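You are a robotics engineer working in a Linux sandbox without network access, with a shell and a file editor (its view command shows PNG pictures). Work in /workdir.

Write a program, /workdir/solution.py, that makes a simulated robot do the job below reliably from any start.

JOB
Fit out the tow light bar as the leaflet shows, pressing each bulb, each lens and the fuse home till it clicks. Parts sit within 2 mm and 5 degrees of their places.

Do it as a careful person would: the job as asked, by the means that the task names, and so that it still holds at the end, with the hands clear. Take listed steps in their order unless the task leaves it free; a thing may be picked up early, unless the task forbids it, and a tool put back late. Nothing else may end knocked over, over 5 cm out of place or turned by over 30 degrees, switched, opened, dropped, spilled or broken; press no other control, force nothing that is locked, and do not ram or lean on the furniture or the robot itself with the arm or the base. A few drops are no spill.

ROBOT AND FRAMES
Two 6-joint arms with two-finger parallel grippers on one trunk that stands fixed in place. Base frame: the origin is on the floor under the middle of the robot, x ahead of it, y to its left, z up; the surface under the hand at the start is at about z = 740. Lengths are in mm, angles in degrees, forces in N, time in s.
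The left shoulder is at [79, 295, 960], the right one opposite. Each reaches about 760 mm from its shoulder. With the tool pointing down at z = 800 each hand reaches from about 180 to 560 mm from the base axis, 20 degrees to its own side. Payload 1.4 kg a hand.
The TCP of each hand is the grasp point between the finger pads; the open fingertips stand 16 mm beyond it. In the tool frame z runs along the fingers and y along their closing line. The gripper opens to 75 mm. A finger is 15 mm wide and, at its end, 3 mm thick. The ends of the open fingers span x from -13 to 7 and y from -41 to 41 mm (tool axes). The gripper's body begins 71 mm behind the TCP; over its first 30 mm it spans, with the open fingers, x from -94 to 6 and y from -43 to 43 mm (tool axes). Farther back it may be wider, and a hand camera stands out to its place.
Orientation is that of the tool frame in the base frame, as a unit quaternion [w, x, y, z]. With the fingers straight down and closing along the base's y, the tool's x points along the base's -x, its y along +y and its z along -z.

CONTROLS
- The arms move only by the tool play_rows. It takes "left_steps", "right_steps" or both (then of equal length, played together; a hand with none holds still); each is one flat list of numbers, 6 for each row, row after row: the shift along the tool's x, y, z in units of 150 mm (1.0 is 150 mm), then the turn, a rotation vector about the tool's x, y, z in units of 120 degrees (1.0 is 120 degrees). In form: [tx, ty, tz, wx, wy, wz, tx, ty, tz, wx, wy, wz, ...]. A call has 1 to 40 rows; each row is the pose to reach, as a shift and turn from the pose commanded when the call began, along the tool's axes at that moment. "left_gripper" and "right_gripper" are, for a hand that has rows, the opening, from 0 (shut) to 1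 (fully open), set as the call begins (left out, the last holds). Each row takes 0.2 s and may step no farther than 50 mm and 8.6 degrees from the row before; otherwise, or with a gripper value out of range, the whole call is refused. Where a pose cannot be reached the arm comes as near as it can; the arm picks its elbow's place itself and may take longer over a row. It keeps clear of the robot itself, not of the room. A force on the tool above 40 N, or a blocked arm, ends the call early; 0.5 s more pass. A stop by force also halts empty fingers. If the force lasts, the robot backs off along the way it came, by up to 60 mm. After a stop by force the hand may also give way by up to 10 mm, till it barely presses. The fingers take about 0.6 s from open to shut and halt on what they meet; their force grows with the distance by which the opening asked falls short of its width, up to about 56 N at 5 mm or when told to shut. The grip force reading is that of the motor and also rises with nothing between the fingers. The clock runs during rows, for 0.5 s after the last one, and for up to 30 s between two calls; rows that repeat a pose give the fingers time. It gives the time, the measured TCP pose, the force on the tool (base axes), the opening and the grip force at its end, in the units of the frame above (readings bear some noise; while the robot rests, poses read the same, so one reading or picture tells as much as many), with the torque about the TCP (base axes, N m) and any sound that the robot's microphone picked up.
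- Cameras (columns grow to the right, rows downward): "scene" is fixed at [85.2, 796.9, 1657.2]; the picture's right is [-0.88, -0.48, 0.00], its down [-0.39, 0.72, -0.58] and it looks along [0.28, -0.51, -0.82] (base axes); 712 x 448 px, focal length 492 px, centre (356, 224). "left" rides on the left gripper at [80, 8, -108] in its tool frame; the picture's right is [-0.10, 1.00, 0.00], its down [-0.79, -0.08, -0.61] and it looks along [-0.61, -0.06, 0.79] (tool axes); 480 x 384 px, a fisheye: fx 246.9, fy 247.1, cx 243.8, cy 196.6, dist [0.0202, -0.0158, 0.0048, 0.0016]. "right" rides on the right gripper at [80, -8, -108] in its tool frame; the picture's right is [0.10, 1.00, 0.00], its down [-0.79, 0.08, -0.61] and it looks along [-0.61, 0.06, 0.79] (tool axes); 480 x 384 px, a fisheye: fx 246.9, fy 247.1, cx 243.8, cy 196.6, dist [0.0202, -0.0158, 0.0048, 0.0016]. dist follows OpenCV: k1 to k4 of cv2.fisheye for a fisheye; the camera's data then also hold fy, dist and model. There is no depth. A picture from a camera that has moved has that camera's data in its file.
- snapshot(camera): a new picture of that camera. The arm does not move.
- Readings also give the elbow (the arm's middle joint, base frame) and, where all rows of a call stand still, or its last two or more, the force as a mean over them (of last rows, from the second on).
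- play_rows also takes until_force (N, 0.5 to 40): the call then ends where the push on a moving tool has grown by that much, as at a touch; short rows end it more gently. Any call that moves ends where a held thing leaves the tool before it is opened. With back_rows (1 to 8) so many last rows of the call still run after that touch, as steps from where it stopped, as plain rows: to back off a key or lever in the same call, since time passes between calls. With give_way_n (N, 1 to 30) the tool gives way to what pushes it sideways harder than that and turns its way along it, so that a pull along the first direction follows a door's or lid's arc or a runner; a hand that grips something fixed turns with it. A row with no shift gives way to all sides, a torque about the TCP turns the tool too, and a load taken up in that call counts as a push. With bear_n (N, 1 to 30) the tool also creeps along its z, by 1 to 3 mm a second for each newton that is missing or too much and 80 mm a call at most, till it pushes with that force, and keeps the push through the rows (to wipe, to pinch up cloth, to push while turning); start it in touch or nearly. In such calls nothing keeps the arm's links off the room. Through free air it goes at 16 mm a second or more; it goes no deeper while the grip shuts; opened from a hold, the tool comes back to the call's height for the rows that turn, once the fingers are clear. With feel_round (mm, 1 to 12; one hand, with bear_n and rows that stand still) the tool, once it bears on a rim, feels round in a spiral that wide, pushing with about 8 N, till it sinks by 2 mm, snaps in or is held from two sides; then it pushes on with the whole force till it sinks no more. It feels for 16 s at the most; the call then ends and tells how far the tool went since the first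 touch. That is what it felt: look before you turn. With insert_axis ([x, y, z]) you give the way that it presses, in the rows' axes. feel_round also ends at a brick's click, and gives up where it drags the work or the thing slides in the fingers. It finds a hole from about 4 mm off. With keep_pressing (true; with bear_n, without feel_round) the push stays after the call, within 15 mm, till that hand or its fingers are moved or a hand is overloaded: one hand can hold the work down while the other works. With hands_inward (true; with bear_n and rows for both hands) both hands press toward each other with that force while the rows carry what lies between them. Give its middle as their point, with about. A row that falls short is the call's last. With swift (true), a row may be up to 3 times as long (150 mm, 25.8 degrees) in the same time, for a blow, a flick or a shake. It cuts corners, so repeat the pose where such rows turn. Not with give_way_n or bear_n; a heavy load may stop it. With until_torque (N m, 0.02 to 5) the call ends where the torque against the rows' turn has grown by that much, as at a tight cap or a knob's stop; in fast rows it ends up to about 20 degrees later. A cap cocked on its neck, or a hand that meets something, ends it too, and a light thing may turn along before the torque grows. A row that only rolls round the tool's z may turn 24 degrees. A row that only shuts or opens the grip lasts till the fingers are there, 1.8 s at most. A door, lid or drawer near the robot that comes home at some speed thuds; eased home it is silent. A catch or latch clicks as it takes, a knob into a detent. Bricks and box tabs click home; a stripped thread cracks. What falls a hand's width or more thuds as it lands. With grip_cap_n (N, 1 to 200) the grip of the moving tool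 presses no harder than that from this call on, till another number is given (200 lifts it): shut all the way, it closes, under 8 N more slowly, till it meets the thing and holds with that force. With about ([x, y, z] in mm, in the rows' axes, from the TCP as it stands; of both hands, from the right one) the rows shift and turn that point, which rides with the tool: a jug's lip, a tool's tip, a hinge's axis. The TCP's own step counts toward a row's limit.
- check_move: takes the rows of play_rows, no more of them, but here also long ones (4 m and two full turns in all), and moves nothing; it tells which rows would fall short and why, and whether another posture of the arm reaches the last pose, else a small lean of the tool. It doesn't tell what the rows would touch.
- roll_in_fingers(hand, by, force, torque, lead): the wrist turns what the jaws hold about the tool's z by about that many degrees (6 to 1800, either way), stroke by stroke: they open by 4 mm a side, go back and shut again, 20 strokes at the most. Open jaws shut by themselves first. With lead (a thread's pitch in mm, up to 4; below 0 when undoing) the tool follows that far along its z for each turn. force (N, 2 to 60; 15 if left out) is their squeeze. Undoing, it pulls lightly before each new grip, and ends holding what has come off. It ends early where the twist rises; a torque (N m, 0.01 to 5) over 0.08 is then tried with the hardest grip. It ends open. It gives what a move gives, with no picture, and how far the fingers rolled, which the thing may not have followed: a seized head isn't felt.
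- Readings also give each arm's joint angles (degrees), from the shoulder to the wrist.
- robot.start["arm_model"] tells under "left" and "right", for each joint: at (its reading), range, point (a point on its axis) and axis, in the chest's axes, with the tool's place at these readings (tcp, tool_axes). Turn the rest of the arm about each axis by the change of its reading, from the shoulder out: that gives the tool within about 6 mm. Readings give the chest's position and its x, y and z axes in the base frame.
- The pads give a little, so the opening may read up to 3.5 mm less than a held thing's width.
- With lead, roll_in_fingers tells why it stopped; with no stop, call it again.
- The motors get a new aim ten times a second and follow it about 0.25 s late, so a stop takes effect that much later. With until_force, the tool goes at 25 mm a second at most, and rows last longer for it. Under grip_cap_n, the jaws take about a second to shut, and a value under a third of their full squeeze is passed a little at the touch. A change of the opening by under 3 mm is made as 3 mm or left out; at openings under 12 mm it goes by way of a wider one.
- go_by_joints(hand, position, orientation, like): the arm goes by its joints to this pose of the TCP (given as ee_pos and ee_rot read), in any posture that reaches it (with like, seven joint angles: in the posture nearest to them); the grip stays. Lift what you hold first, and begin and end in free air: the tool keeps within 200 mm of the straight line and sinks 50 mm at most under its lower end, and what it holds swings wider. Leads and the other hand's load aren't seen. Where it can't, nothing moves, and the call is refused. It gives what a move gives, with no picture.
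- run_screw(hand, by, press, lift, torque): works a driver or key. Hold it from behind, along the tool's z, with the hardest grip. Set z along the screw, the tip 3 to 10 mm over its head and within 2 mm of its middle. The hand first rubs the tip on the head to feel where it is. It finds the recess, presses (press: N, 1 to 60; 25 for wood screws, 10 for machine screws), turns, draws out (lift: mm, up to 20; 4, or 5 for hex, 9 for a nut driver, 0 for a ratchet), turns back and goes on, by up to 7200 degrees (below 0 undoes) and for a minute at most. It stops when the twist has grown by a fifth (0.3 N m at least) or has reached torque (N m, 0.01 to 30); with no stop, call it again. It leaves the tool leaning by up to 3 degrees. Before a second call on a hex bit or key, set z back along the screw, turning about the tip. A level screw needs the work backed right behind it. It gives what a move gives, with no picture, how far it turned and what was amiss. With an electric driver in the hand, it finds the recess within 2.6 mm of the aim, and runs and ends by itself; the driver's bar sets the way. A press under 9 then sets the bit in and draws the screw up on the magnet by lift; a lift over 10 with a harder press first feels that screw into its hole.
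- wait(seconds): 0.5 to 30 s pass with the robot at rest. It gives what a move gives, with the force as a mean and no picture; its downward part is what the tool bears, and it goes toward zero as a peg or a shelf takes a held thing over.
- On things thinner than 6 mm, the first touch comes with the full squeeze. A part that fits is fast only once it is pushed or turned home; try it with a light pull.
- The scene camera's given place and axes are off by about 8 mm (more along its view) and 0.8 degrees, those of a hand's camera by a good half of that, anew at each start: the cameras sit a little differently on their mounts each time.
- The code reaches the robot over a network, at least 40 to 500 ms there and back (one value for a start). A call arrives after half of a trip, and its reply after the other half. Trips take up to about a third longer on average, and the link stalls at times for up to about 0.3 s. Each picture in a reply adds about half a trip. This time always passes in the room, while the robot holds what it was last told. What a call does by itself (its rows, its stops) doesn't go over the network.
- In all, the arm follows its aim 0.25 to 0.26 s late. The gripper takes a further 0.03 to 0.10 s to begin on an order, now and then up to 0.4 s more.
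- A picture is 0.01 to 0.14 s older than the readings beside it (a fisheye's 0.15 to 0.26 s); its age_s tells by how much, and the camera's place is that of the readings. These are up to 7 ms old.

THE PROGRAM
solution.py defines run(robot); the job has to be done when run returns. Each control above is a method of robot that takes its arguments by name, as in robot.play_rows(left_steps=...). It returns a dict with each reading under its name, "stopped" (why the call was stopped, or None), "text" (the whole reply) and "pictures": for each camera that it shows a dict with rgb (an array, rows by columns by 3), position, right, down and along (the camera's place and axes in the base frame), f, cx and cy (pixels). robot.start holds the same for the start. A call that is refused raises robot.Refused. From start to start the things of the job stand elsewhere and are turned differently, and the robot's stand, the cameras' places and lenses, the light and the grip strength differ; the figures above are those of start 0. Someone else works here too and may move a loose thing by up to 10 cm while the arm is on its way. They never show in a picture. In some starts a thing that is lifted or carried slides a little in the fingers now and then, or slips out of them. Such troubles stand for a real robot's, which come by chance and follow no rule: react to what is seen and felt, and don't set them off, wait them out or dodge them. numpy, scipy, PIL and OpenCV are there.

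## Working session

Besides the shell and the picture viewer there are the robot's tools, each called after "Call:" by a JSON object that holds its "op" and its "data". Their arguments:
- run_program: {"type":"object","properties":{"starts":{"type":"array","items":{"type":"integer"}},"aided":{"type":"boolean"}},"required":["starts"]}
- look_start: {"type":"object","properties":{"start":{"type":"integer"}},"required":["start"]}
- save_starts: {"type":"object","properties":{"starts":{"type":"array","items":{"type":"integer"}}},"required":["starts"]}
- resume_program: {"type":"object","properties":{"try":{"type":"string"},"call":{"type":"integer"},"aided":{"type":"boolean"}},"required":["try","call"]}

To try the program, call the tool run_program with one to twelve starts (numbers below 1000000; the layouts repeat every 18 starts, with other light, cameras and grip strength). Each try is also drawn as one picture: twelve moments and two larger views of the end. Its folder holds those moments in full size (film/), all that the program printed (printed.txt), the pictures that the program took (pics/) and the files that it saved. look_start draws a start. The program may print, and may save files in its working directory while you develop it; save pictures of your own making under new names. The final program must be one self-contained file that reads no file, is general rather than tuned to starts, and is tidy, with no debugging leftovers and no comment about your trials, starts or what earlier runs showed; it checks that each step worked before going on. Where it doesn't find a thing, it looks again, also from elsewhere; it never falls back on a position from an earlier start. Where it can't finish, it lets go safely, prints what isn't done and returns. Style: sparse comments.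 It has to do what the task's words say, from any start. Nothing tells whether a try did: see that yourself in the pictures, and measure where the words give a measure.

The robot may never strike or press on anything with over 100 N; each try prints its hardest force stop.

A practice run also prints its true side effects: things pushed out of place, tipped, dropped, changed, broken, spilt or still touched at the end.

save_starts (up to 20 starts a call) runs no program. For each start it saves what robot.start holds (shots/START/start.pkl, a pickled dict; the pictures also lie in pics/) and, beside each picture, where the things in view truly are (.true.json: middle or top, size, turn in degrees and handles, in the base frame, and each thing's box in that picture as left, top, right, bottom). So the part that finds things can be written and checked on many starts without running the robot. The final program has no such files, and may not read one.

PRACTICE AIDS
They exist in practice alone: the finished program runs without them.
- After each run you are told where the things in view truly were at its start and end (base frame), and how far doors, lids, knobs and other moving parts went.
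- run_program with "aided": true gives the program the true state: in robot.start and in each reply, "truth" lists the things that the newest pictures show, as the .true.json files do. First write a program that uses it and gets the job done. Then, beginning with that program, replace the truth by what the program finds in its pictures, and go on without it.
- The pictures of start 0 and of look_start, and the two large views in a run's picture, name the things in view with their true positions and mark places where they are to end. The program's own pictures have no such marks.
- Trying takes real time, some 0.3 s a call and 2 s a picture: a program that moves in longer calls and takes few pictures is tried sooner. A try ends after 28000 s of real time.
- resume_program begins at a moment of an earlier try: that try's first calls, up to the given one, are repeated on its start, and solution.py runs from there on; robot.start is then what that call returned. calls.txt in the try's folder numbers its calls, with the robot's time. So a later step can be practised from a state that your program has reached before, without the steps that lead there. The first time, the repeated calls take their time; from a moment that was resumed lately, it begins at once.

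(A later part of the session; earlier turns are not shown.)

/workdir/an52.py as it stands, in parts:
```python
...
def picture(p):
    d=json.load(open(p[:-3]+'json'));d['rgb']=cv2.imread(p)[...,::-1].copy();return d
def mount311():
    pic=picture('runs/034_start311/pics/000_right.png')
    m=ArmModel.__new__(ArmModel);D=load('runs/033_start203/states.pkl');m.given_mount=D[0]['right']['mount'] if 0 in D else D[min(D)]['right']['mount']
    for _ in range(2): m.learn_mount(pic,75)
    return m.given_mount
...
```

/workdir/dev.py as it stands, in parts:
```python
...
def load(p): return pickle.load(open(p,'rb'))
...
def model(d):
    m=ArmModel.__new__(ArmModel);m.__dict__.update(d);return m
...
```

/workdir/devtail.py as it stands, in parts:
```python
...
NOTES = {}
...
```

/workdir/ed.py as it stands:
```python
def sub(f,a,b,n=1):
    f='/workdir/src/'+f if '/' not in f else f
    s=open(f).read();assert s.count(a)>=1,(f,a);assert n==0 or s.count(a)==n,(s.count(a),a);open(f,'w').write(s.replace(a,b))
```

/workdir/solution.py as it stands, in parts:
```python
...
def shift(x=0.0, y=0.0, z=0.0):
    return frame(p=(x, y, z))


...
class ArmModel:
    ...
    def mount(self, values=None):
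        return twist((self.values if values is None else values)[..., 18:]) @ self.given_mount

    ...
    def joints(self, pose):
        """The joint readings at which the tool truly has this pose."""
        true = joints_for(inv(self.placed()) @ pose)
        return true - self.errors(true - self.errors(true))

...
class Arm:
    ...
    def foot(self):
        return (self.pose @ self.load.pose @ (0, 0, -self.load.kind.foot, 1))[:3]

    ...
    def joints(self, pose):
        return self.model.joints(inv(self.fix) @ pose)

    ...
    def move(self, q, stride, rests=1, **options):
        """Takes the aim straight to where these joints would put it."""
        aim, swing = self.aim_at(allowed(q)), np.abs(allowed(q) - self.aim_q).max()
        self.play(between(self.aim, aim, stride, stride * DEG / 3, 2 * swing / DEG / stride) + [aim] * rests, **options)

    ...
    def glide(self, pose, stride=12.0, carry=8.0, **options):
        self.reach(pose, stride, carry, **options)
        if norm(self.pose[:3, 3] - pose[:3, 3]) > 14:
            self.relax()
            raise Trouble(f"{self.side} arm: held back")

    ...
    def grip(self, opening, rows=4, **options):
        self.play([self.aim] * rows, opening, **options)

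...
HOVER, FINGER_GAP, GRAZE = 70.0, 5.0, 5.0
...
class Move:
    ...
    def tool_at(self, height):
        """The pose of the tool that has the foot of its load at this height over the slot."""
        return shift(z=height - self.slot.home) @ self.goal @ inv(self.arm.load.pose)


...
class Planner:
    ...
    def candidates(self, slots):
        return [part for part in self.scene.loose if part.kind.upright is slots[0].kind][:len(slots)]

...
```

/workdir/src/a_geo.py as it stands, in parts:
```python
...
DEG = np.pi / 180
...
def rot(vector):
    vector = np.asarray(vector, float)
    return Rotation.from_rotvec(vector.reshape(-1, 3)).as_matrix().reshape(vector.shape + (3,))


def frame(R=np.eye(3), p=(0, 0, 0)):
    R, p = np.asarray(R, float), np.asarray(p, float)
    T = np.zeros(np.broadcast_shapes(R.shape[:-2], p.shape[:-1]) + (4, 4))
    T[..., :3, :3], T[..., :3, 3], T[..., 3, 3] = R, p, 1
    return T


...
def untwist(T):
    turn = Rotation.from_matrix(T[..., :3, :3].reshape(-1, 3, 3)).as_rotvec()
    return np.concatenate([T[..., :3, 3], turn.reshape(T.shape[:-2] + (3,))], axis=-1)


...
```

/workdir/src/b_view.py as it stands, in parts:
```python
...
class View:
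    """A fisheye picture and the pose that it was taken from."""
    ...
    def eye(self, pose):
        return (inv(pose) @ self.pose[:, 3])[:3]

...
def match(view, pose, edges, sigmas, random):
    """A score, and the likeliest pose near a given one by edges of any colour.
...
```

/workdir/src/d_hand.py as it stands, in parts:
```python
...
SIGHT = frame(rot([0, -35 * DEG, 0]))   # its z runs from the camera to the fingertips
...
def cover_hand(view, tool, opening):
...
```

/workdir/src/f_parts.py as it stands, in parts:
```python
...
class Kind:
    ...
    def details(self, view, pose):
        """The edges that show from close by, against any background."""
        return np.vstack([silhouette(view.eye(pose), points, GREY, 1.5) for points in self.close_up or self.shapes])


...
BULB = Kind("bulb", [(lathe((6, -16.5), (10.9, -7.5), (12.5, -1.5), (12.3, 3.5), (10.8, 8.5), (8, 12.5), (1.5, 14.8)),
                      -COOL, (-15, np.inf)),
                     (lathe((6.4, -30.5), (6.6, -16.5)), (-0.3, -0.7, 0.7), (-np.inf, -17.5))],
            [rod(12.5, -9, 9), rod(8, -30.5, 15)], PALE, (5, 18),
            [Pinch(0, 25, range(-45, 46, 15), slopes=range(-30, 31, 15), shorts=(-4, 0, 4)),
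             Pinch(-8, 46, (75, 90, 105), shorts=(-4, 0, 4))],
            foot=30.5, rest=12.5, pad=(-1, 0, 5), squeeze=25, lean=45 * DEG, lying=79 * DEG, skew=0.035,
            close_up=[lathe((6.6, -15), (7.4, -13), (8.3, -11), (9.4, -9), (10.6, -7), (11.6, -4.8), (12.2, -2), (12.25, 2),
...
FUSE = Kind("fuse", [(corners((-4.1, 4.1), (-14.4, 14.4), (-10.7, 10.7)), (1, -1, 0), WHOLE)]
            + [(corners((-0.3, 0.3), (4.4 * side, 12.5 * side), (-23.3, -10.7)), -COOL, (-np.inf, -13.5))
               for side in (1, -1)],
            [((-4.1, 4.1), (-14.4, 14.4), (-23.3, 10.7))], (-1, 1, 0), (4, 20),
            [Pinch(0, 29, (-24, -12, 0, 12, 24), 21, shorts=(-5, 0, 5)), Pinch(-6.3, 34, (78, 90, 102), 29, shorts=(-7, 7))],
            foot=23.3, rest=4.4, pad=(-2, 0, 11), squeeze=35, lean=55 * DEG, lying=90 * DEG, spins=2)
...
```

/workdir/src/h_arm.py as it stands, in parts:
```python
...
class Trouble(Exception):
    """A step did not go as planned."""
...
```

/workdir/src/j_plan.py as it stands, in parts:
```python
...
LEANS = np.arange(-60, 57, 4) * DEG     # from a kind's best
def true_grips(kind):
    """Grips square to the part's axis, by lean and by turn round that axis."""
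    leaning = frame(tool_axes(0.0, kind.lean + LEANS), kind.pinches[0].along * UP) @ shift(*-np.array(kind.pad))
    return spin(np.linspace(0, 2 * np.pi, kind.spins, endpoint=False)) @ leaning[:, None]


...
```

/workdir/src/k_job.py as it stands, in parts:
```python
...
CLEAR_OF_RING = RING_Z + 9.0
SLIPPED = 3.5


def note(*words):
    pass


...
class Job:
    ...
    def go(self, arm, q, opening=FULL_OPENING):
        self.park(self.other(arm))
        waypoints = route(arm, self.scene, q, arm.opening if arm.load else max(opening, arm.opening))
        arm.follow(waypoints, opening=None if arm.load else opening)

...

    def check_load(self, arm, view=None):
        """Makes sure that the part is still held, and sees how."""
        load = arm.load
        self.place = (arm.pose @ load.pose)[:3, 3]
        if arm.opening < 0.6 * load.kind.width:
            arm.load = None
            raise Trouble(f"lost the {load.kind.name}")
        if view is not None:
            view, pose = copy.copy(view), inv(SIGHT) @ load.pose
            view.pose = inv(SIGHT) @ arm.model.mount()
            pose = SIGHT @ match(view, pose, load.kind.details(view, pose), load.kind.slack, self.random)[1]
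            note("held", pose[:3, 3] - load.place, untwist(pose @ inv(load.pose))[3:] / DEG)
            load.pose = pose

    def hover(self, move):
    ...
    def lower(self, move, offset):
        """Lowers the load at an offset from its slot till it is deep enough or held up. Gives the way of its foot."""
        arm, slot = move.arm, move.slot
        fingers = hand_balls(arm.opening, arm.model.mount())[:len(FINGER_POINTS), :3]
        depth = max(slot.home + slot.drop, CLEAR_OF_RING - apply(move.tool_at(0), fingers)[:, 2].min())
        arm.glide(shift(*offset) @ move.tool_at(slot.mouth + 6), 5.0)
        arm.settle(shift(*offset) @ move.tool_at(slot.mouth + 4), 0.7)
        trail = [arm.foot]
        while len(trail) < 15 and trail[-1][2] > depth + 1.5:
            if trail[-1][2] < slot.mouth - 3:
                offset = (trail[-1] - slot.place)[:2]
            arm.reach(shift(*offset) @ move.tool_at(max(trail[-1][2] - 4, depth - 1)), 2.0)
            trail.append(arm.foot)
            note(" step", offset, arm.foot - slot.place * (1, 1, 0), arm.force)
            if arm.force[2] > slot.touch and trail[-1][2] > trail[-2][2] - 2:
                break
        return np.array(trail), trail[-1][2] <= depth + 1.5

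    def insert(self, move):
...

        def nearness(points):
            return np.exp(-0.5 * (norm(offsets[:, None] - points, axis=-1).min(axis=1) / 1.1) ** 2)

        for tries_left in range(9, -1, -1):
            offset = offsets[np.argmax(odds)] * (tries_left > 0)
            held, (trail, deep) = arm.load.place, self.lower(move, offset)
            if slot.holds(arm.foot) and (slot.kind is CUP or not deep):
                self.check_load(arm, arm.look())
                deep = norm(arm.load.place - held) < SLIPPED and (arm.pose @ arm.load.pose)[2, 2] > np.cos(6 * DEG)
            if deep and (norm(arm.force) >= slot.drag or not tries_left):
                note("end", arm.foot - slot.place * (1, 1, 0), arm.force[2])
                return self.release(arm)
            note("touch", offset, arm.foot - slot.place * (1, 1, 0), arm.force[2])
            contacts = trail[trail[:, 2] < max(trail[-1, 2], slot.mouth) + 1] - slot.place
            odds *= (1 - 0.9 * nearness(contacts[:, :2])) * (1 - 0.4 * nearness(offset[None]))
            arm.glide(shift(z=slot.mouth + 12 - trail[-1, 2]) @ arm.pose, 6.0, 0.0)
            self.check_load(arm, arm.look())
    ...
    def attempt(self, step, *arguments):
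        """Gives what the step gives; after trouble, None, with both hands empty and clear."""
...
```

View /tmp/s1.png

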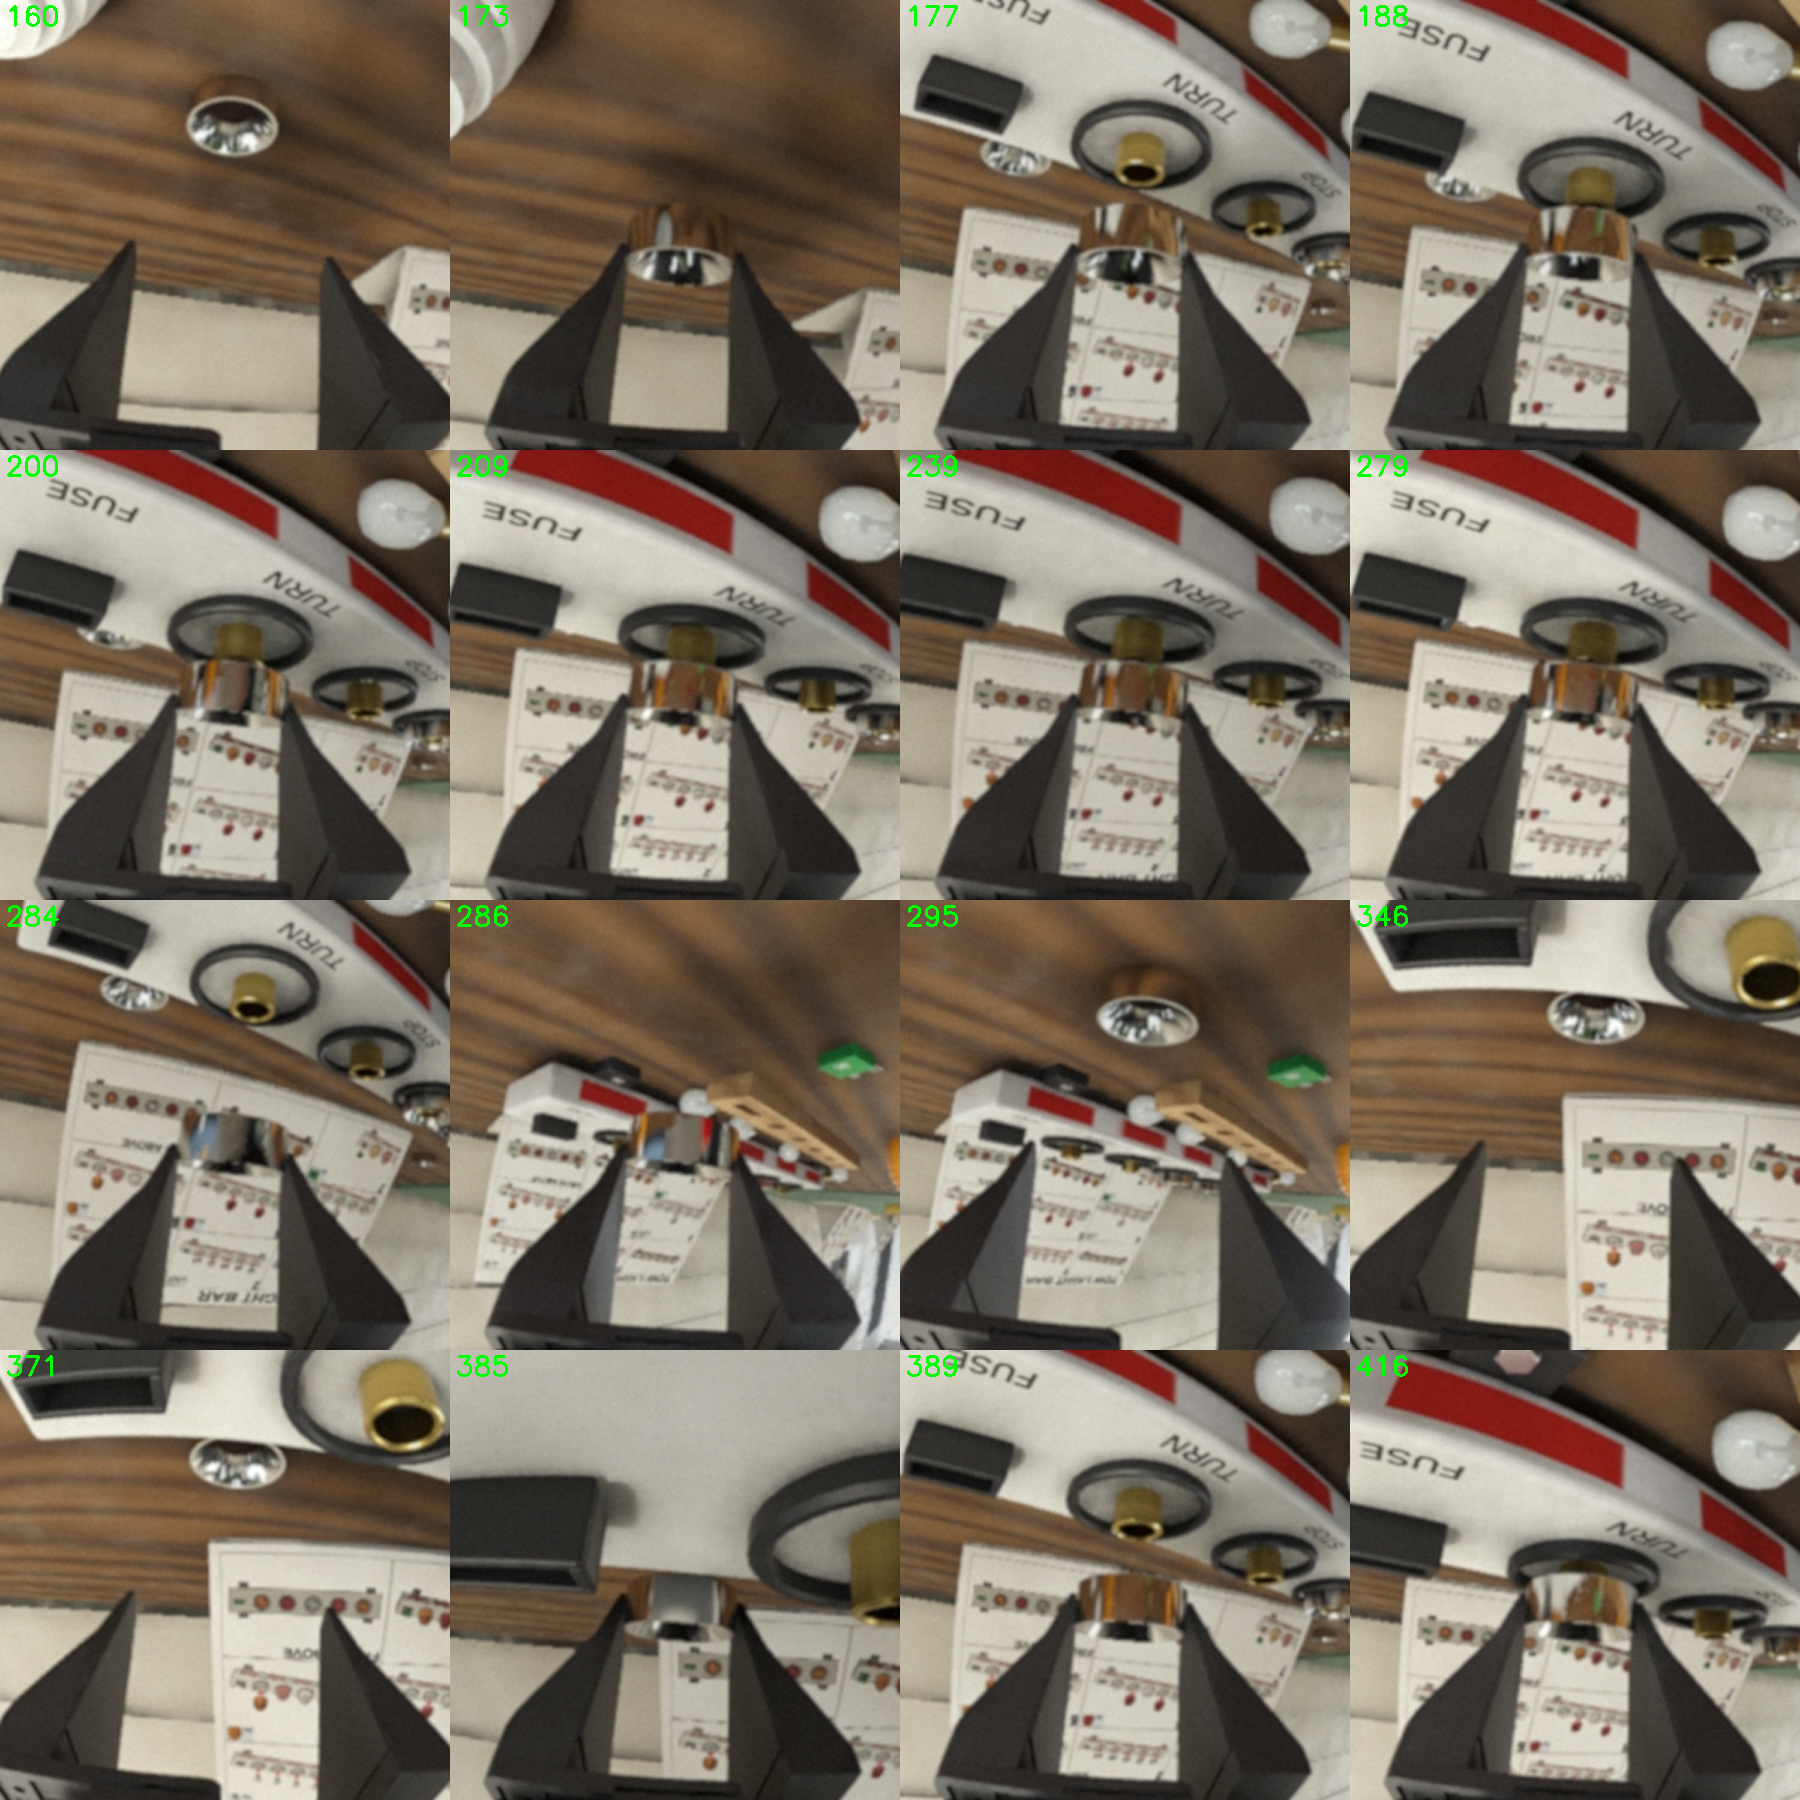

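```bash
cd /workdir && for r in 018 021 022 025 033; do echo "== $r"; grep -H "lost the\|left the tool\|leaves the tool\|slipped" runs/${r}_*/log.txt | cut -c6-150; done; echo; cat runs/026_*/printed.txt runs/034_*/printed.txt | sed 's/[0-9]\+/N/g' | sort | uniq -c | sort -rn; cat runs/033_*/log.txt | grep TROUBLE | cut -d' ' -f3- | sed 's/[0-9]\+/N/g' | sort | uniq -c | sort -rn
```

```text
== 018
018_start1/log.txt:358 TROUBLE left arm: stopped in row 5 (left hand): the held thing left the tool; the commanded pose is now the measured one
018_start1/log.txt:359 TROUBLE in recovery: lost the bulb
018_start12/log.txt:448 TROUBLE in recovery: right arm: stopped in row 4 (right hand): the held thing left the tool; the commanded pose is now th
018_start2/log.txt:150 TROUBLE lost the cup
== 021
021_start19/log.txt:366 TROUBLE left arm: stopped in row 5 (left hand): the held thing left the tool; the commanded pose is now the measured one
021_start19/log.txt:367 TROUBLE in recovery: lost the bulb
021_start20/log.txt:117 TROUBLE lost the cup
021_start20/log.txt:406 TROUBLE lost the bulb
021_start20/log.txt:514 TROUBLE lost the bulb
021_start22/log.txt:225 TROUBLE lost the cup
021_start22/log.txt:455 TROUBLE lost the bulb
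021_start24/log.txt:513 TROUBLE lost the white lens
021_start26/log.txt:369 TROUBLE lost the bulb
021_start27/log.txt:119 TROUBLE lost the cup
021_start27/log.txt:733 TROUBLE lost the bulb
021_start29/log.txt:101 TROUBLE lost the cup
021_start29/log.txt:139 TROUBLE lost the cup
021_start29/log.txt:335 TROUBLE lost the cup
== 022
== 025
025_start19/log.txt:74 TROUBLE right arm: stopped in row 4 (right hand): the held thing left the tool; the commanded pose is now the measured one
025_start19/log.txt:76 TROUBLE in recovery: lost the fuse
== 033
033_start210/log.txt:632 TROUBLE left arm: stopped in row 6 (left hand): the held thing left the tool; the commanded pose is now the measured one
033_start210/log.txt:633 TROUBLE lost the red lens

     21 All parts are fitted.
     13 Setback: no fuse is in sight and in reach
     12 Setback: no bulb is in sight and in reach
      8 Setback: no cup is in sight and in reach
      5 Setback: the cup is not between the fingers as it should be
      3 Setback: the fingers do not get round the part
      3 Setback: no room to take the cup this way
      1 Stopped: no fuse could be fitted
      1 Stopped: no cup could be fitted
      1 Stopped: no bulb could be fitted
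      1 Setback: the red lens is no longer there
      1 Setback: the fuse is not between the fingers as it should be
      1 Setback: the bulb is no longer there
      1 Setback: right arm: stopped in row N (right hand): the held thing left the tool; the commanded pose is now the measured one
      1 Setback: right arm: held back
      1 Setback: lost the fuse
      1 Setback: cup N does not go in
      1 Setback: bulb N is not home
      1 Not fitted: fuse
      1 Not fitted: cup N, bulb N, bulb N, bulb N, bulb N, bulb N, white lens N, red lens N, red lens N, amber lens N, amber lens N, fuse
      1 Not fitted: bulb N, white lens N, red lens N, red lens N, amber lens N, amber lens N, fuse
      2 the red lens is no longer there
      1 the white lens is no longer there
      1 the fingers do not get round the part
      1 the cup is not between the fingers as it should be
      1 right arm: stopped in row N (right hand): the force on the tool passed its limit at N N (the readings are from after the stop); the commanded pose is now the measured one
      1 lost the red lens
      1 left arm: stopped in row N (left hand): the held thing left the tool; the commanded pose is now the measured one
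```

```bash
cd /workdir && for spec in "018_start1" "018_start12" "021_start19" "025_start19" "033_start210"; do n=$(grep -m1 "held thing left" runs/$spec/log.txt | cut -d' ' -f1); echo "== $spec $n"; python tr.py $spec $((n-3)) $((n+1)) 2>&1 | cut -c1-190 | tail -6; done
```

```text
== 018_start1 358
355 l [3.7 -0.6 19.9]  true bul [14 -1 10] 79 F [-1.3 -0.5 0.6] w 35.0   
356 l [4.5 -0.2 19.0]  true bul [15 -1 10] 79 F [0.4 0.6 1.1] w 35.0   at [1.6 1.1 -1.0]
357 l [11.2 -3.2 10.9]  true  [13 -8 10] 79 F [0.3 2.1 1.1] w 24.6   width 24.60
358 l [8.5 -3.1 36.3]  true  [28 4 10] 79 F [-1.5 -1.7 0.9] w 0.0  5 (left hand): the held thing left  TROUBLE left arm: stopped in row 5 (left
359 l [9.3 -4.0 36.6]  true  [28 4 10] 79 F [-0.4 -0.3 0.0] w 0.0   TROUBLE in recovery: lost the bulb

== 018_start12 448
445 r [-7.8 -8.0 41.4] [-5.1 11.1] true  [0 0 65] 0 F [3.3 3.8 -1.6] w 24.0   
446 r [-4.5 -1.4 43.3] [-4.7 9.7] true  [0 0 65] 0 F [12.8 14.1 -15.8] w 24.6   TROUBLE in recovery: right arm: right ha
447 r [7.6 9.3 71.9] [-2.6 5.1] true  [0 0 65] 0 F [12.3 13.9 -10.0] w 24.0   
448 r [-16.2 -20.8 106.6] [-6.9 13.0] true  [0 0 65] 0 F [1.0 1.3 -0.6] w 0.0  4 (right hand): the held thing left TROUBLE in recovery: right arm: stopped 
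449 r [-20.5 -265.0 197.4] [5.7 31.4] true  [0 75 65] 0 F [1.7 0.0 -0.1] w 0.0   

== 021_start19 366
363 l [56.9 -79.3 10.4]  true  [58 -78 11] 79 F [0.5 0.2 0.2] w 26.6   width 26.60
364 l [57.7 -79.4 26.1]  true  [59 -79 26] 79 F [0.6 0.3 -1.1] w 26.6   
365 l [57.8 -79.5 42.5]  true  [59 -78 43] 79 F [1.2 0.5 -0.2] w 26.6   
366 l [48.6 -78.6 83.7]  true  [60 -108 10] 79 F [-3.1 -0.7 -0.1] w 0.4  5 (left hand): the held thing left  TROUBLE left arm: stopped in row 5 (left
367 l [48.9 -79.0 84.2]  true  [61 -107 10] 79 F [0.1 -0.2 -0.6] w 0.4   TROUBLE in recovery: lost the bulb

== 025_start19 74
71 r [42.4 -351.4 74.9]  true  [48 -348 75] 90 F [-1.0 -0.5 -1.1] w 28.1   
72 r [-148.9 -375.8 73.0]  true  [-141 -375 72] 90 F [1.4 0.4 -0.6] w 28.1   
73 snapshot bar 97 0.58 [-1.1 0.3 0.9]
74 r [-148.4 -378.2 40.6]  true  [-145 -366 3] 90 F [-0.3 -0.1 0.6] w 16.3  4 (right hand): the held thing left TROUBLE right arm: stopped in row 4 (rig
75 l [-321.9 221.1 223.5]  true cup [-279 274 7] 0 F [-0.8 -0.9 -0.1] w 75.1   

== 033_start210 632
629 l [-198.7 349.4 58.4] [-0.5 0.2] true  [-199 350 57] 0 F [0.3 0.6 -1.1] w 50.4   
630 snapshot held [0.1 0.1 0.0] [-0.0 0.1 -0.0]
631 l [-197.0 350.3 100.1] [-0.2 0.3] true  [-197 350 99] 0 F [-0.4 0.0 0.3] w 50.4   
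632 l [-81.9 266.0 155.7] [-0.1 0.5] true  [-129 317 27] 0 F [-1.6 -0.3 0.2] w 24.3 SNAP 6 (left hand): the held thing left  TROUBLE left arm: stopped in row 6 (left
633 l [-82.3 264.9 155.9] [0.0 0.7] true  [-129 317 27] 0 F [-0.5 0.8 -0.4] w 0.0   TROUBLE lost the red lens
```

```bash
cd /workdir && cat > an54.py <<'EOF'
import glob, re, sys, numpy as np
np.set_printoptions(precision=1, suppress=True, linewidth=200)
out=[]
for f in sorted(glob.glob('runs/02[2345]_*/log.txt') + glob.glob('runs/03[3-9]_*/log.txt') + glob.glob('runs/04*/log.txt')):
    kind=None;steps=[]
    for l in open(f):
        w=l.split()
        if len(w)<2: continue
        if w[1]=='MOVE': kind=w[2];steps=[];lean=float(w[-1])
        if w[1]=='step':
            v=[np.array(x.split(),float) for x in re.findall(r'\[(.*?)\]',l)]
            if len(v)==3 and len(v[2])==3: steps.append(np.r_[v[1],v[2]])
        if w[1] in('end','touch'):
            if kind==sys.argv[1] and steps: out.append((f.split('/')[1],w[0],w[1],np.array(steps),lean))
            steps=[]
ends=[o for o in out if o[2]=='end']
m=np.array([np.linalg.norm(o[3][:,3:],axis=1).max() for o in ends])
print(len(ends),np.percentile(m,[25,50,75,90,95,100]))
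for o in out:
    if o[2]=='touch' or np.linalg.norm(o[3][:,3:],axis=1).max()>3.5: print(o[0],o[1],o[2],o[4],'z',o[3][:,2],'fz',o[3][:,5],'xy',o[3][-1,:2])
EOF
python an54.py bulb | cut -c1-220
```

```text
142 [1.1 1.4 1.7 2.4 2.7 4.3]
023_start26 616 touch 57.0 z [55.1 52.8 53.  52.7] fz [0.7 1.1 2.6 5. ] xy [2.1 0.1]
023_start28 423 touch 53.0 z [53.5 53.  52.7] fz [-0.7  1.2  4.5] xy [0.2 1.1]
023_start30 338 end 61.0 z [56.2 53.5 51.9 50.5 46.3] fz [-0.2 -0.4  1.   0.2 -0.8] xy [0.2 3. ]
023_start31 326 end 53.0 z [53.1 51.8 51.4 51.4 48.4 43.7] fz [0.5 0.7 2.6 2.6 0.6 2.7] xy [1.7 0.7]
023_start32 316 touch 57.0 z [53.6 52.7 52.4 52.1 52.4 52.2 52.4] fz [1.  1.8 4.  3.7 3.8 3.1 5.2] xy [3.2 1.5]
023_start35 295 touch 73.0 z [54.9 54.6 54.5 54.5 54.5 54.4 54.5 53.8 53.9 53.8 53.3 53.4 53.2 53. ] fz [0.8 1.6 2.  1.  1.6 2.2 2.2 2.5 3.3 3.2 3.7 3.6 3.5 4.6] xy [ 1.1 -0.9]
023_start35 310 end 73.0 z [59.8 61.3 59.2 54.  52.7 54.  54.4 54.4 54.4 53.9 49.3 45.5] fz [-0.2  1.1  0.4  0.   1.2  2.8  1.7  0.8  2.1  2.4 -0.4  0.1] xy [-0.7  2.1]
024_start18 178 touch 57.0 z [53.9 53.1 52.3] fz [0.2 1.6 4.3] xy [ 0.7 -1.4]
024_start24 133 touch 65.0 z [53.5 52.9 52.8 52.5 52.3] fz [0.8 1.5 0.3 3.9 4.5] xy [ 1.5 -1.1]
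024_start31 98 end 57.0 z [51.7 50.8 50.5 49.9 49.6 48.8 48.2 47.1 46.8] fz [1.  2.3 3.4 2.4 1.4 2.9 3.5 2.7 4.2] xy [14.3  9.5]
024_start35 164 touch 65.0 z [54.  52.7 52.1 51.9 51.6] fz [0.1 0.5 3.3 3.1 5.6] xy [1.6 0.4]
033_start200 322 touch 65.0 z [54.9 53.9 53.4 53.4 53.1] fz [0.  0.  2.8 3.9 5.3] xy [ 2.2 -1.5]
033_start200 403 touch 61.0 z [56.3 53.3 52.3 52.3 52.1 51.8 51.9 51.8 51.6] fz [0.  0.4 1.3 2.1 3.4 3.2 2.  3.6 4.5] xy [2.4 2.4]
033_start200 424 touch 61.0 z [60.8 59.3 54.6 54.5 54.1 53.3 53.3 52.4 52.5 52.  51.9 51.6 51.4 51.1] fz [0.2 0.1 0.  0.7 2.1 1.2 0.6 0.4 1.3 1.7 2.8 1.5 1.8 2.2] xy [0.3 0.4]
033_start201 349 touch 77.0 z [56.1 52.  51.5 51.3 51.2] fz [ 0.5 -0.1  0.8  3.2  4.1] xy [ 1.4 -0.3]
033_start201 487 touch 61.0 z [53.7 53.2 53.3 53.  52.8] fz [-0.4  1.7  2.9  3.2  4.5] xy [ 1.5 -1.9]
033_start202 300 touch 45.0 z [55.1 53.  52.7 52.7 52.5] fz [-0.1  3.4  3.8  3.6  4.2] xy [ 3.1 -2.1]
033_start203 487 touch 49.0 z [54.  52.5 52.4] fz [1.1 2.8 5.8] xy [ 0.4 -0.5]
033_start205 344 touch 73.0 z [54.3 52.6 52.6 52.7 52.3] fz [0.2 3.3 2.3 2.6 4.9] xy [1.2 1. ]
033_start207 425 touch 53.0 z [53.8 53.3 53.2 52.7 52.7] fz [0.4 2.4 3.5 3.7 4.5] xy [ 3.8 -1.1]
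033_start208 290 touch 61.0 z [54.2 52.3 52.2 51.9 51.6] fz [0.1 1.8 2.1 3.3 6.8] xy [ 1.7 -1.2]
033_start208 428 touch 57.0 z [55.9 53.9 53.1 53.  52.8 52.9] fz [0.1 1.1 1.7 3.3 1.8 4.2] xy [ 2.2 -1.2]
033_start208 507 touch 61.0 z [54.2 52.6 52.1 51.8 51.7 51.8] fz [-0.4 -0.3  2.3  2.8  2.7  4.5] xy [2.  2.9]
033_start208 528 touch 61.0 z [55.9 54.3 53.5 52.9 53.2 52.3 52.2 51.9 51.7 51.7 51.2 50.9 50.7 50.3] fz [0.8 1.3 0.8 0.7 0.4 1.1 0.9 1.9 1.5 1.8 1.5 1.7 1.6 1.8] xy [0.4 1.1]
033_start209 331 touch 53.0 z [55.  54.5 54.4] fz [-0.3  2.9  4.7] xy [1.7 0.1]
033_start209 341 touch 53.0 z [54.  53.  53.1] fz [-0.1  2.5  4.5] xy [-0.1 -1.4]
033_start209 351 touch 53.0 z [54.2 54.1 53.8] fz [0.1 1.3 4.3] xy [2.3 0.7]
033_start209 484 touch 57.0 z [54.2 53.3 53.  52.9] fz [1.2 3.5 3.9 4.4] xy [2.5 0.8]
```

```bash
cd /workdir && cat x7.py; python - <<'EOF'
from dev import *
S,L=load('runs/033_start210/calls.pkl')
seen=set()
for t in S['truth']:
    if t['name'][:8] not in seen: print(t); seen.add(t['name'][:8])
for t in L[633][2].get('truth',[]):
    if 'red' in t['name']: print(t)
EOF
cat src/i_survey.py; cat build.py
```

```text
# experiment: in some starts, open the fingers in mid-carry now and then
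_go = Job.go
SAB = dict(n=0)
def go(self, arm, q, opening=FULL_OPENING):
    if 'rnd' not in SAB:
        SAB['rnd'] = np.random.default_rng(int(abs(arm.robot.start['left_ee_pos'][0] * 10 + arm.robot.start['right_ee_pos'][1] * 70)))
        SAB['on'] = SAB['rnd'].random() < SHARE
    rnd = SAB['rnd']
    if arm.load and SAB['on'] and SAB['n'] < 3 and rnd.random() < 0.17:
        SAB['n'] += 1
        self.park(self.other(arm))
        way = route(arm, self.scene, q, arm.opening)
        way = np.vstack([np.linspace(a, b, 10) for a, b in zip([arm.q] + way, way)])
        stop = rnd.integers(len(way) * 3 // 4)
        arm.follow(list(way[9:stop:10]) + [way[stop]])
        note("TROUBLE", "SABOTAGE", arm.load.kind.name, arm.foot)
        arm.grip(FULL_OPENING, 6)
        arm.grip(0, 6)
    _go(self, arm, q, opening)
Job.go = go
SHARE = 0.4
{'name': 'reflector cup', 'centre': [491.0, 408.0, 748.0], 'size': [43.0, 43.0, 17.0], 'yaw': 21.0, 'tilt': 0, 'foot_top_z': [740.0, 757.0]}
{'name': 'push-in bulb', 'centre': [279.0, 169.0, 751.0], 'size': [25.0, 25.0, 46.0], 'yaw': 95.0, 'tilt': 79, 'foot_top_z': [731.0, 772.0]}
{'name': 'amber beehive lens', 'centre': [704.0, -403.0, 768.0], 'size': [51.0, 51.0, 57.0], 'yaw': 162.0, 'tilt': 0, 'foot_top_z': [740.0, 797.0]}
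{'name': 'red beehive lens', 'centre': [312.0, 385.0, 768.0], 'size': [51.0, 51.0, 57.0], 'yaw': 94.0, 'tilt': 0, 'foot_top_z': [740.0, 797.0]}
{'name': 'white beehive lens', 'centre': [345.0, -453.0, 768.0], 'size': [51.0, 51.0, 57.0], 'yaw': 17.0, 'tilt': 0, 'foot_top_z': [740.0, 797.0]}
{'name': 'green fuse', 'centre': [419.0, -312.0, 744.0], 'size': [29.0, 9.0, 34.0], 'yaw': 30.0, 'tilt': 90, 'foot_top_z': [740.0, 749.0]}
{'name': 'red beehive lens', 'centre': [381.0, 352.0, 768.0], 'size': [51.0, 51.0, 57.0], 'yaw': 62.0, 'tilt': 0, 'foot_top_z': [740.0, 797.0]}
{'name': 'red beehive lens', 'centre': [510.0, -50.0, 809.0], 'size': [51.0, 51.0, 57.0], 'yaw': 10.0, 'tilt': 0, 'foot_top_z': [780.0, 837.0]}


def route(arm, scene, goal, opening):
    """Joint waypoints to the goal, drawing the arm in and up as far as is needed."""
    solids, balls = scene.obstacles() + [TABLE], arm.balls(opening)
    for share in (0, 0.2, 0.4, 0.7, 1):
        stops = [arm.q] + [q + share * (tucked(q[0]) - q) for q in (arm.q, goal)] + [goal]
        path = np.vstack([np.linspace(a, b, n) for a, b, n in zip(stops, stops[1:], (10, 50, 10))])
        gaps = np.minimum(room(arm.model.tool(path), balls, solids), room(arm.aim_at(path), balls, robot_body(np.eye(4))))
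        if gaps.min() >= min(25, gaps[0] - 4, gaps[-1] - 4):
            break
    return stops[1:] if share else [goal]


class Lookouts:
    """Safe postures to take pictures from."""

    def __init__(self, arm, scene, random):
        low, high = (-70, 200, -110, -100, -35), (95, 640, 110, 100, 40)
        swivel, reach, height, turn, tilt = random.uniform(low, high, (4000, 5)).T
        swivel = arm.outward * swivel * DEG
        places = np.c_[reach * np.cos(swivel), reach * np.sin(swivel), height]
        q = joints_for(frame(tool_axes(swivel + turn * DEG, tilt * DEG), places))
        q = q[(joint_room(q) > 8 * DEG) & (np.abs(q[:, 4]) < 30 * DEG)]
        tools = arm.model.tool(q)
        safe = room(tools, arm.balls(FULL_OPENING), scene.obstacles()) > 45
        self.q = q[safe & (tools[:, 1, 3] > TABLE_Y[0]) & (tools[:, 1, 3] < TABLE_Y[1])]
        self.cameras = arm.model.tool(self.q) @ arm.model.mount()
        self.solids = scene.furniture() + [solid for part in scene.fitted for solid in part.solids()]
        self.lens = View(arm.robot.start["pictures"][arm.side], arm.model.mount())
        cover_hand(self.lens, np.eye(4), FULL_OPENING)
        self.lens.free = cv2.erode(self.lens.free, np.ones((41, 41)), borderValue=0)

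    def sight(self, points, cameras, solids=()):
        """How well each camera shows each point."""
        eyes = cameras[:, None, :3, 3]
        shown = self.lens.is_free(self.lens.pixels(apply(inv(cameras), points), self.lens.pose))
        for solid in solids:
            near = solid.distance(points) < 130
            shown[:, near] &= ~solid.hides(eyes, points[near])
        return shown * sharpness(eyes, points)

    def for_bar(self, known):
        """A posture that shows much of the bar and differs from the known ones."""
        worth = self.sight(BAR_CREASES[::7, :3], self.cameras).clip(0, 1.2).sum(axis=1)
        novelty = np.min([norm((self.q - q) * (2, 1.5, 1, 1, 1.5, 0.6), axis=1) for q in known], axis=0)
        return self.q[np.argmax(np.minimum(worth, (0.55 if len(known) > 1 else 0.9) * worth.max()) * novelty)]

    def covering(self, points, views, most):
        """Postures that, with the views at hand, show each point about twice."""
        need = np.full(len(points), 1.2)
        for view in views:
            need -= self.sight(points, view.pose[None], self.solids)[0].clip(0, 0.6)
        gains, chosen = self.sight(points, self.cameras, self.solids).clip(0, 0.6), []
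        for _ in range(most):
            worth = np.minimum(gains, need.clip(0)).sum(axis=1)
            best = np.argmax(worth)
            if worth[best] < 0.015 * len(points):
                break
            chosen.append(self.q[best])
            need = need - gains[best]
            gains[norm(self.cameras[:, :3, 3] - self.cameras[best, :3, 3], axis=1) < 80] = 0
        return sorted(chosen, key=lambda q: q[0])
"""python build.py [tail.py]: concatenates src (+ an experiment tail) + dev logging; 'final' leaves logging out."""
import glob,sys,re
a=sys.argv[1:]
files=sorted(glob.glob('/workdir/src/[a-z]_*.py'))
s=''.join(open(f).read() for f in files)
if a!=['final']:
    for t in a: s+='\n\n'+open(t).read()
    s+=open('/workdir/devtail.py').read()
else:
    s=s.replace('def note(*words):\n    pass\n\n\n','')
    s=re.sub(r'(?m)^ *note\(.*\n','',s)
    assert 'note(' not in s
open('/workdir/solution.py','w').write(s)
compile(s,'solution.py','exec');print(len(s.splitlines()),'lines')
```

```bash
cd /workdir && python - <<'EOF'
from ed import sub
sub('k_job.py','''            pose = SIGHT @ match(view, pose, load.kind.details(view, pose), load.kind.slack, self.random)[1]
            note("held", pose[:3, 3] - load.place, untwist(pose @ inv(load.pose))[3:] / DEG)
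            load.pose = pose
''','''            score, pose = match(view, pose, load.kind.details(view, pose), load.kind.slack, self.random)
            note("held", (SIGHT @ pose)[:3, 3] - load.place, untwist(SIGHT @ pose @ inv(load.pose))[3:] / DEG)
            load.pose = SIGHT @ pose
            for angle in (-30, 30) if load.kind.sideways else ():
                guess = frame(rot([0, angle * DEG, 0]) @ pose[:3, :3], pose[:3, 3])
                rival, guess = match(view, guess, load.kind.details(view, guess), [PIVOT_SLACK], self.random)
                note(" pivot", angle, rival - score)
                if rival > score + 10:
                    load.pose = SIGHT @ guess
                    raise Trouble(f"the {load.kind.name} has turned in the fingers")
''')
sub('k_job.py','SLIPPED = 3.5\n','SLIPPED = 3.5\nPIVOT_SLACK = 1.0, 0.3, 0.05, 0.1, 0.15, 0.1\n')
sub('f_parts.py','pad=(-1, 0, 5), squeeze=25','pad=(-1, 0, 5), squeeze=35')
EOF
cat > an55.py <<'EOF'
from an52 import *
def gains(pic,mount,kind,pose,opening):
    view=View(pic,mount);cover_hand(view,np.eye(4),opening)
    view.pose=inv(SIGHT)@mount;pose=inv(SIGHT)@pose;out=[]
    score,pose=match(view,pose,kind.details(view,pose),kind.slack,rng)
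    for a in (-30,30):
        g=frame(rot([0,a*DEG,0])@pose[:3,:3],pose[:3,3])
        r,t=match(view,g,kind.details(view,g),[PIVOT_SLACK],rng)
        out+=[r-score,untwist(t@inv(pose))[4]/DEG]
    return np.r_[score,out],SIGHT@pose
M=mount311();g=true_grips(BULB);pose=inv(g[int(np.argmin(np.abs(BULB.lean+LEANS-73*DEG))),0])
for n in (414,419,434,445,461,476,493,506):
    s,p=gains(picture(f'runs/034_start311/pics/{n}_right.png'),M,BULB,pose,24)
    if n<430: pose=p
    print(n,s.round(1))
R={'bulb':[],'fuse':[]}
for d in load('held2.pkl'):
    if len(d['looks'])<2: continue
    for j,l in enumerate(d['looks'][:6]):
        s,_=gains(l['pic'],l['mount'],{'bulb':BULB,'fuse':FUSE}[d['kind']],l['before'],l['opening']);R[d['kind']].append(s)
        if max(s[1],s[3])>5: print(d['run'],l['k'],d['kind'],j,s.round(1),l['truth'][2])
for k,v in R.items(): print(k,len(v),np.percentile(np.array(v)[:,[1,3]],[50,90,99,100],axis=0).T)
EOF
time timeout 570 python an55.py
grep -h " end " runs/02[3-5]_*/log.txt runs/033_*/log.txt | python -c "
import sys,re,numpy as np
v=np.array([re.findall(r'\[(.*?)\]',l)[0].split() for l in sys.stdin],float);r=np.hypot(v[:,0],v[:,1]);print(len(r),np.sort(r)[-15:].round(1))"
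```

```text
414 [ 56.4   3.9 -34.3  -1.2   6.9]
419 [ 51.5   1.9 -31.7  -1.8   5.8]
434 [ 44.5   3.3 -32.2  15.7  28.1]
445 [ 45.9   2.1 -21.4  14.5  30.3]
461 [ 44.3   2.2 -21.2  15.2  30.3]
476 [ 43.6   1.9 -21.3  16.9  32.7]
493 [ 43.4   3.3 -24.1  16.   35.3]
506 [ 38.2   6.4 -52.3  25.4  40.3]
023_start27 384 bulb 1 [ 56.6   5.  -23.7  -2.1   3.7] 1
023_start32 395 bulb 0 [ 53.    9.7 -37.9  -4.9  19.5] 79
024_start32 166 bulb 0 [ 52.1  10.5 -35.9  -2.8  20. ] 79
024_start34 249 fuse 2 [ 27.4   7.4 -26.1  11.   22.7] 1
033_start201 336 bulb 0 [ 51.6   5.9 -37.6  -4.1  23.1] 79
033_start207 785 fuse 1 [ 64.1   6.6 -11.1  -3.3  27. ] 2
bulb 481 [[-5.34  0.57  3.96 10.47]
 [-3.9  -0.21  1.78  2.9 ]]
fuse 189 [[-2.28  1.86  4.19  7.35]
 [-4.43 -1.76  2.18 11.01]]
428 [ 2.7  2.8  2.8  2.8  2.8  2.9  2.9  2.9  3.   3.2  3.2  3.4  3.4  4.
 17.2]
real	3m45.259s
user	3m20.367s
sys	0m25.035s
```

```bash
cd /workdir && python - <<'EOF'
from ed import sub
sub('k_job.py','def check_load(self, arm, view=None):','def check_load(self, arm, view=None, touched=False):')
sub('k_job.py','''"""Makes sure that the part is still held, and sees how."""''','''"""Makes sure that the part is still held, and sees how; a touch may have pivoted it between the pads."""''')
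sub('k_job.py','for angle in (-30, 30) if load.kind.sideways else ():','for angle in (-30, 30) if touched and load.kind.sideways else ():')
sub('k_job.py','if rival > score + 10:\n                    load.pose','if rival > score + 8:\n                    load.pose')
sub('k_job.py','''                self.check_load(arm, arm.look())
                deep = norm''','''                self.check_load(arm, arm.look(), touched=True)
                deep = norm''')
sub('k_job.py','''            self.check_load(arm, arm.look())
            if norm(arm.load.place - held) > SLIPPED:''','''            self.check_load(arm, arm.look(), touched=True)
            if norm(arm.load.place - held) > SLIPPED:''')
sub('k_job.py','return np.array(trail), trail[-1][2] <= depth + 1.5','return np.array(trail), trail[-1][2] <= depth + 1.5 and norm((trail[-1] - slot.place)[:2]) < 8')
EOF
cat > x12.py <<'EOF'
# experiment: parts are dropped over the bar; strays are recorded and their slots skipped
SAB = dict(plan=None, count={}, dropped=None)
_insert, _advance, _look, _release = Job.insert, Job.advance, Job.look, Job.release
def look(self, arm):
    view = _look(self, arm)
    NOTES.setdefault('views', []).append((len(ROBOT.log), arm.side, view.pose.copy(), arm.pose.copy(), arm.opening))
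    return view
def release(self, arm):
    if arm.load.kind is BULB and arm.foot[2] > 30:
        view, pose = arm.look(), inv(SIGHT) @ arm.load.pose
        view.pose = inv(SIGHT) @ arm.model.mount()
        rnd = np.random.default_rng(0)
        score, p = match(view, pose, BULB.details(view, pose), BULB.slack, rnd)
        gains = []
        for angle in (-30, 30):
            guess = frame(rot([0, angle * DEG, 0]) @ p[:3, :3], p[:3, 3])
            gains.append(match(view, guess, BULB.details(view, guess), [PIVOT_SLACK], rnd)[0] - score)
        note("insocket", score, gains, norm((p - pose)[:3, 3]), np.arccos((arm.pose @ SIGHT @ p)[2, 2]) / DEG)
    _release(self, arm)
def insert(self, move):
    arm, slot = move.arm, move.slot
    if SAB['plan'] is None:
        rnd = SAB['rnd'] = np.random.default_rng(int(abs(arm.robot.start['left_ee_pos'][0] * 10 + arm.robot.start['right_ee_pos'][1] * 70)))
        SAB['plan'] = {'cup': {5}, 'bulb': {3, 4}, 'lens': {2, 3}, 'fuse': {1}}
    rnd, group = SAB['rnd'], slot.kind.name.split()[-1]
    n = SAB['count'][group] = SAB['count'].get(group, 0) + 1
    if n not in SAB['plan'][group]:
        return _insert(self, move)
    self.go(arm, arm.model.joints(move.tool_at(slot.home + HOVER)))
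    if rnd.random() < 0.4:
        a = rnd.uniform(100, 260) * DEG
        arm.glide(shift(*rnd.uniform(8, 55) * np.array([np.cos(a), np.sin(a)]), 6) @ move.tool_at(slot.home + HOVER))
    else:
        low = slot.mouth + 4 if slot.kind.width < 50 else slot.home + 35
        arm.glide(shift(*rnd.normal(0, 1.5, 2)) @ move.tool_at(rnd.uniform(low, slot.home + HOVER)))
    note("TROUBLE", "SABOTAGE", slot.name, arm.foot - slot.place * (1, 1, 0))
    SAB['dropped'] = (slot, arm.foot.copy(), len(ROBOT.log))
    arm.grip(arm.opening + 8, 5)
    arm.grip(0, 6)
    self.check_load(arm)
    note("TROUBLE", "still held")
    raise Trouble("sabotaged")
def advance(self):
    done = _advance(self)
    if SAB['dropped']:
        (slot, foot, call), SAB['dropped'] = SAB['dropped'], None
        slots = self.steps[0]
        def missing(): return len(self.planner.candidates(slots)) < len(slots)
        state = 'done' if done else 'found'
        if not done and missing():
            self.attempt(self.search)
            state = 'missing' if missing() else 'searched'
        note("OUTCOME", slot.name, state)
        NOTES.setdefault('drops', []).append(dict(kind=slot.kind.name, slot=slot.name, foot=foot, first=call, last=len(ROBOT.log), state=state,
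            fitted=[(p.kind.name, p.pose.copy()) for p in self.scene.fitted], loose=[(p.kind.name, p.pose.copy()) for p in self.scene.loose]))
        if state == 'missing':
            for others in self.steps:
                others[:] = [s for s in others if norm((s.place - slot.place)[:2]) > 1]
            return True
    return done
Job.insert, Job.advance, Job.look, Job.release = insert, advance, look, release
EOF
python build.py x12.py
```

```text
2000 lines
```

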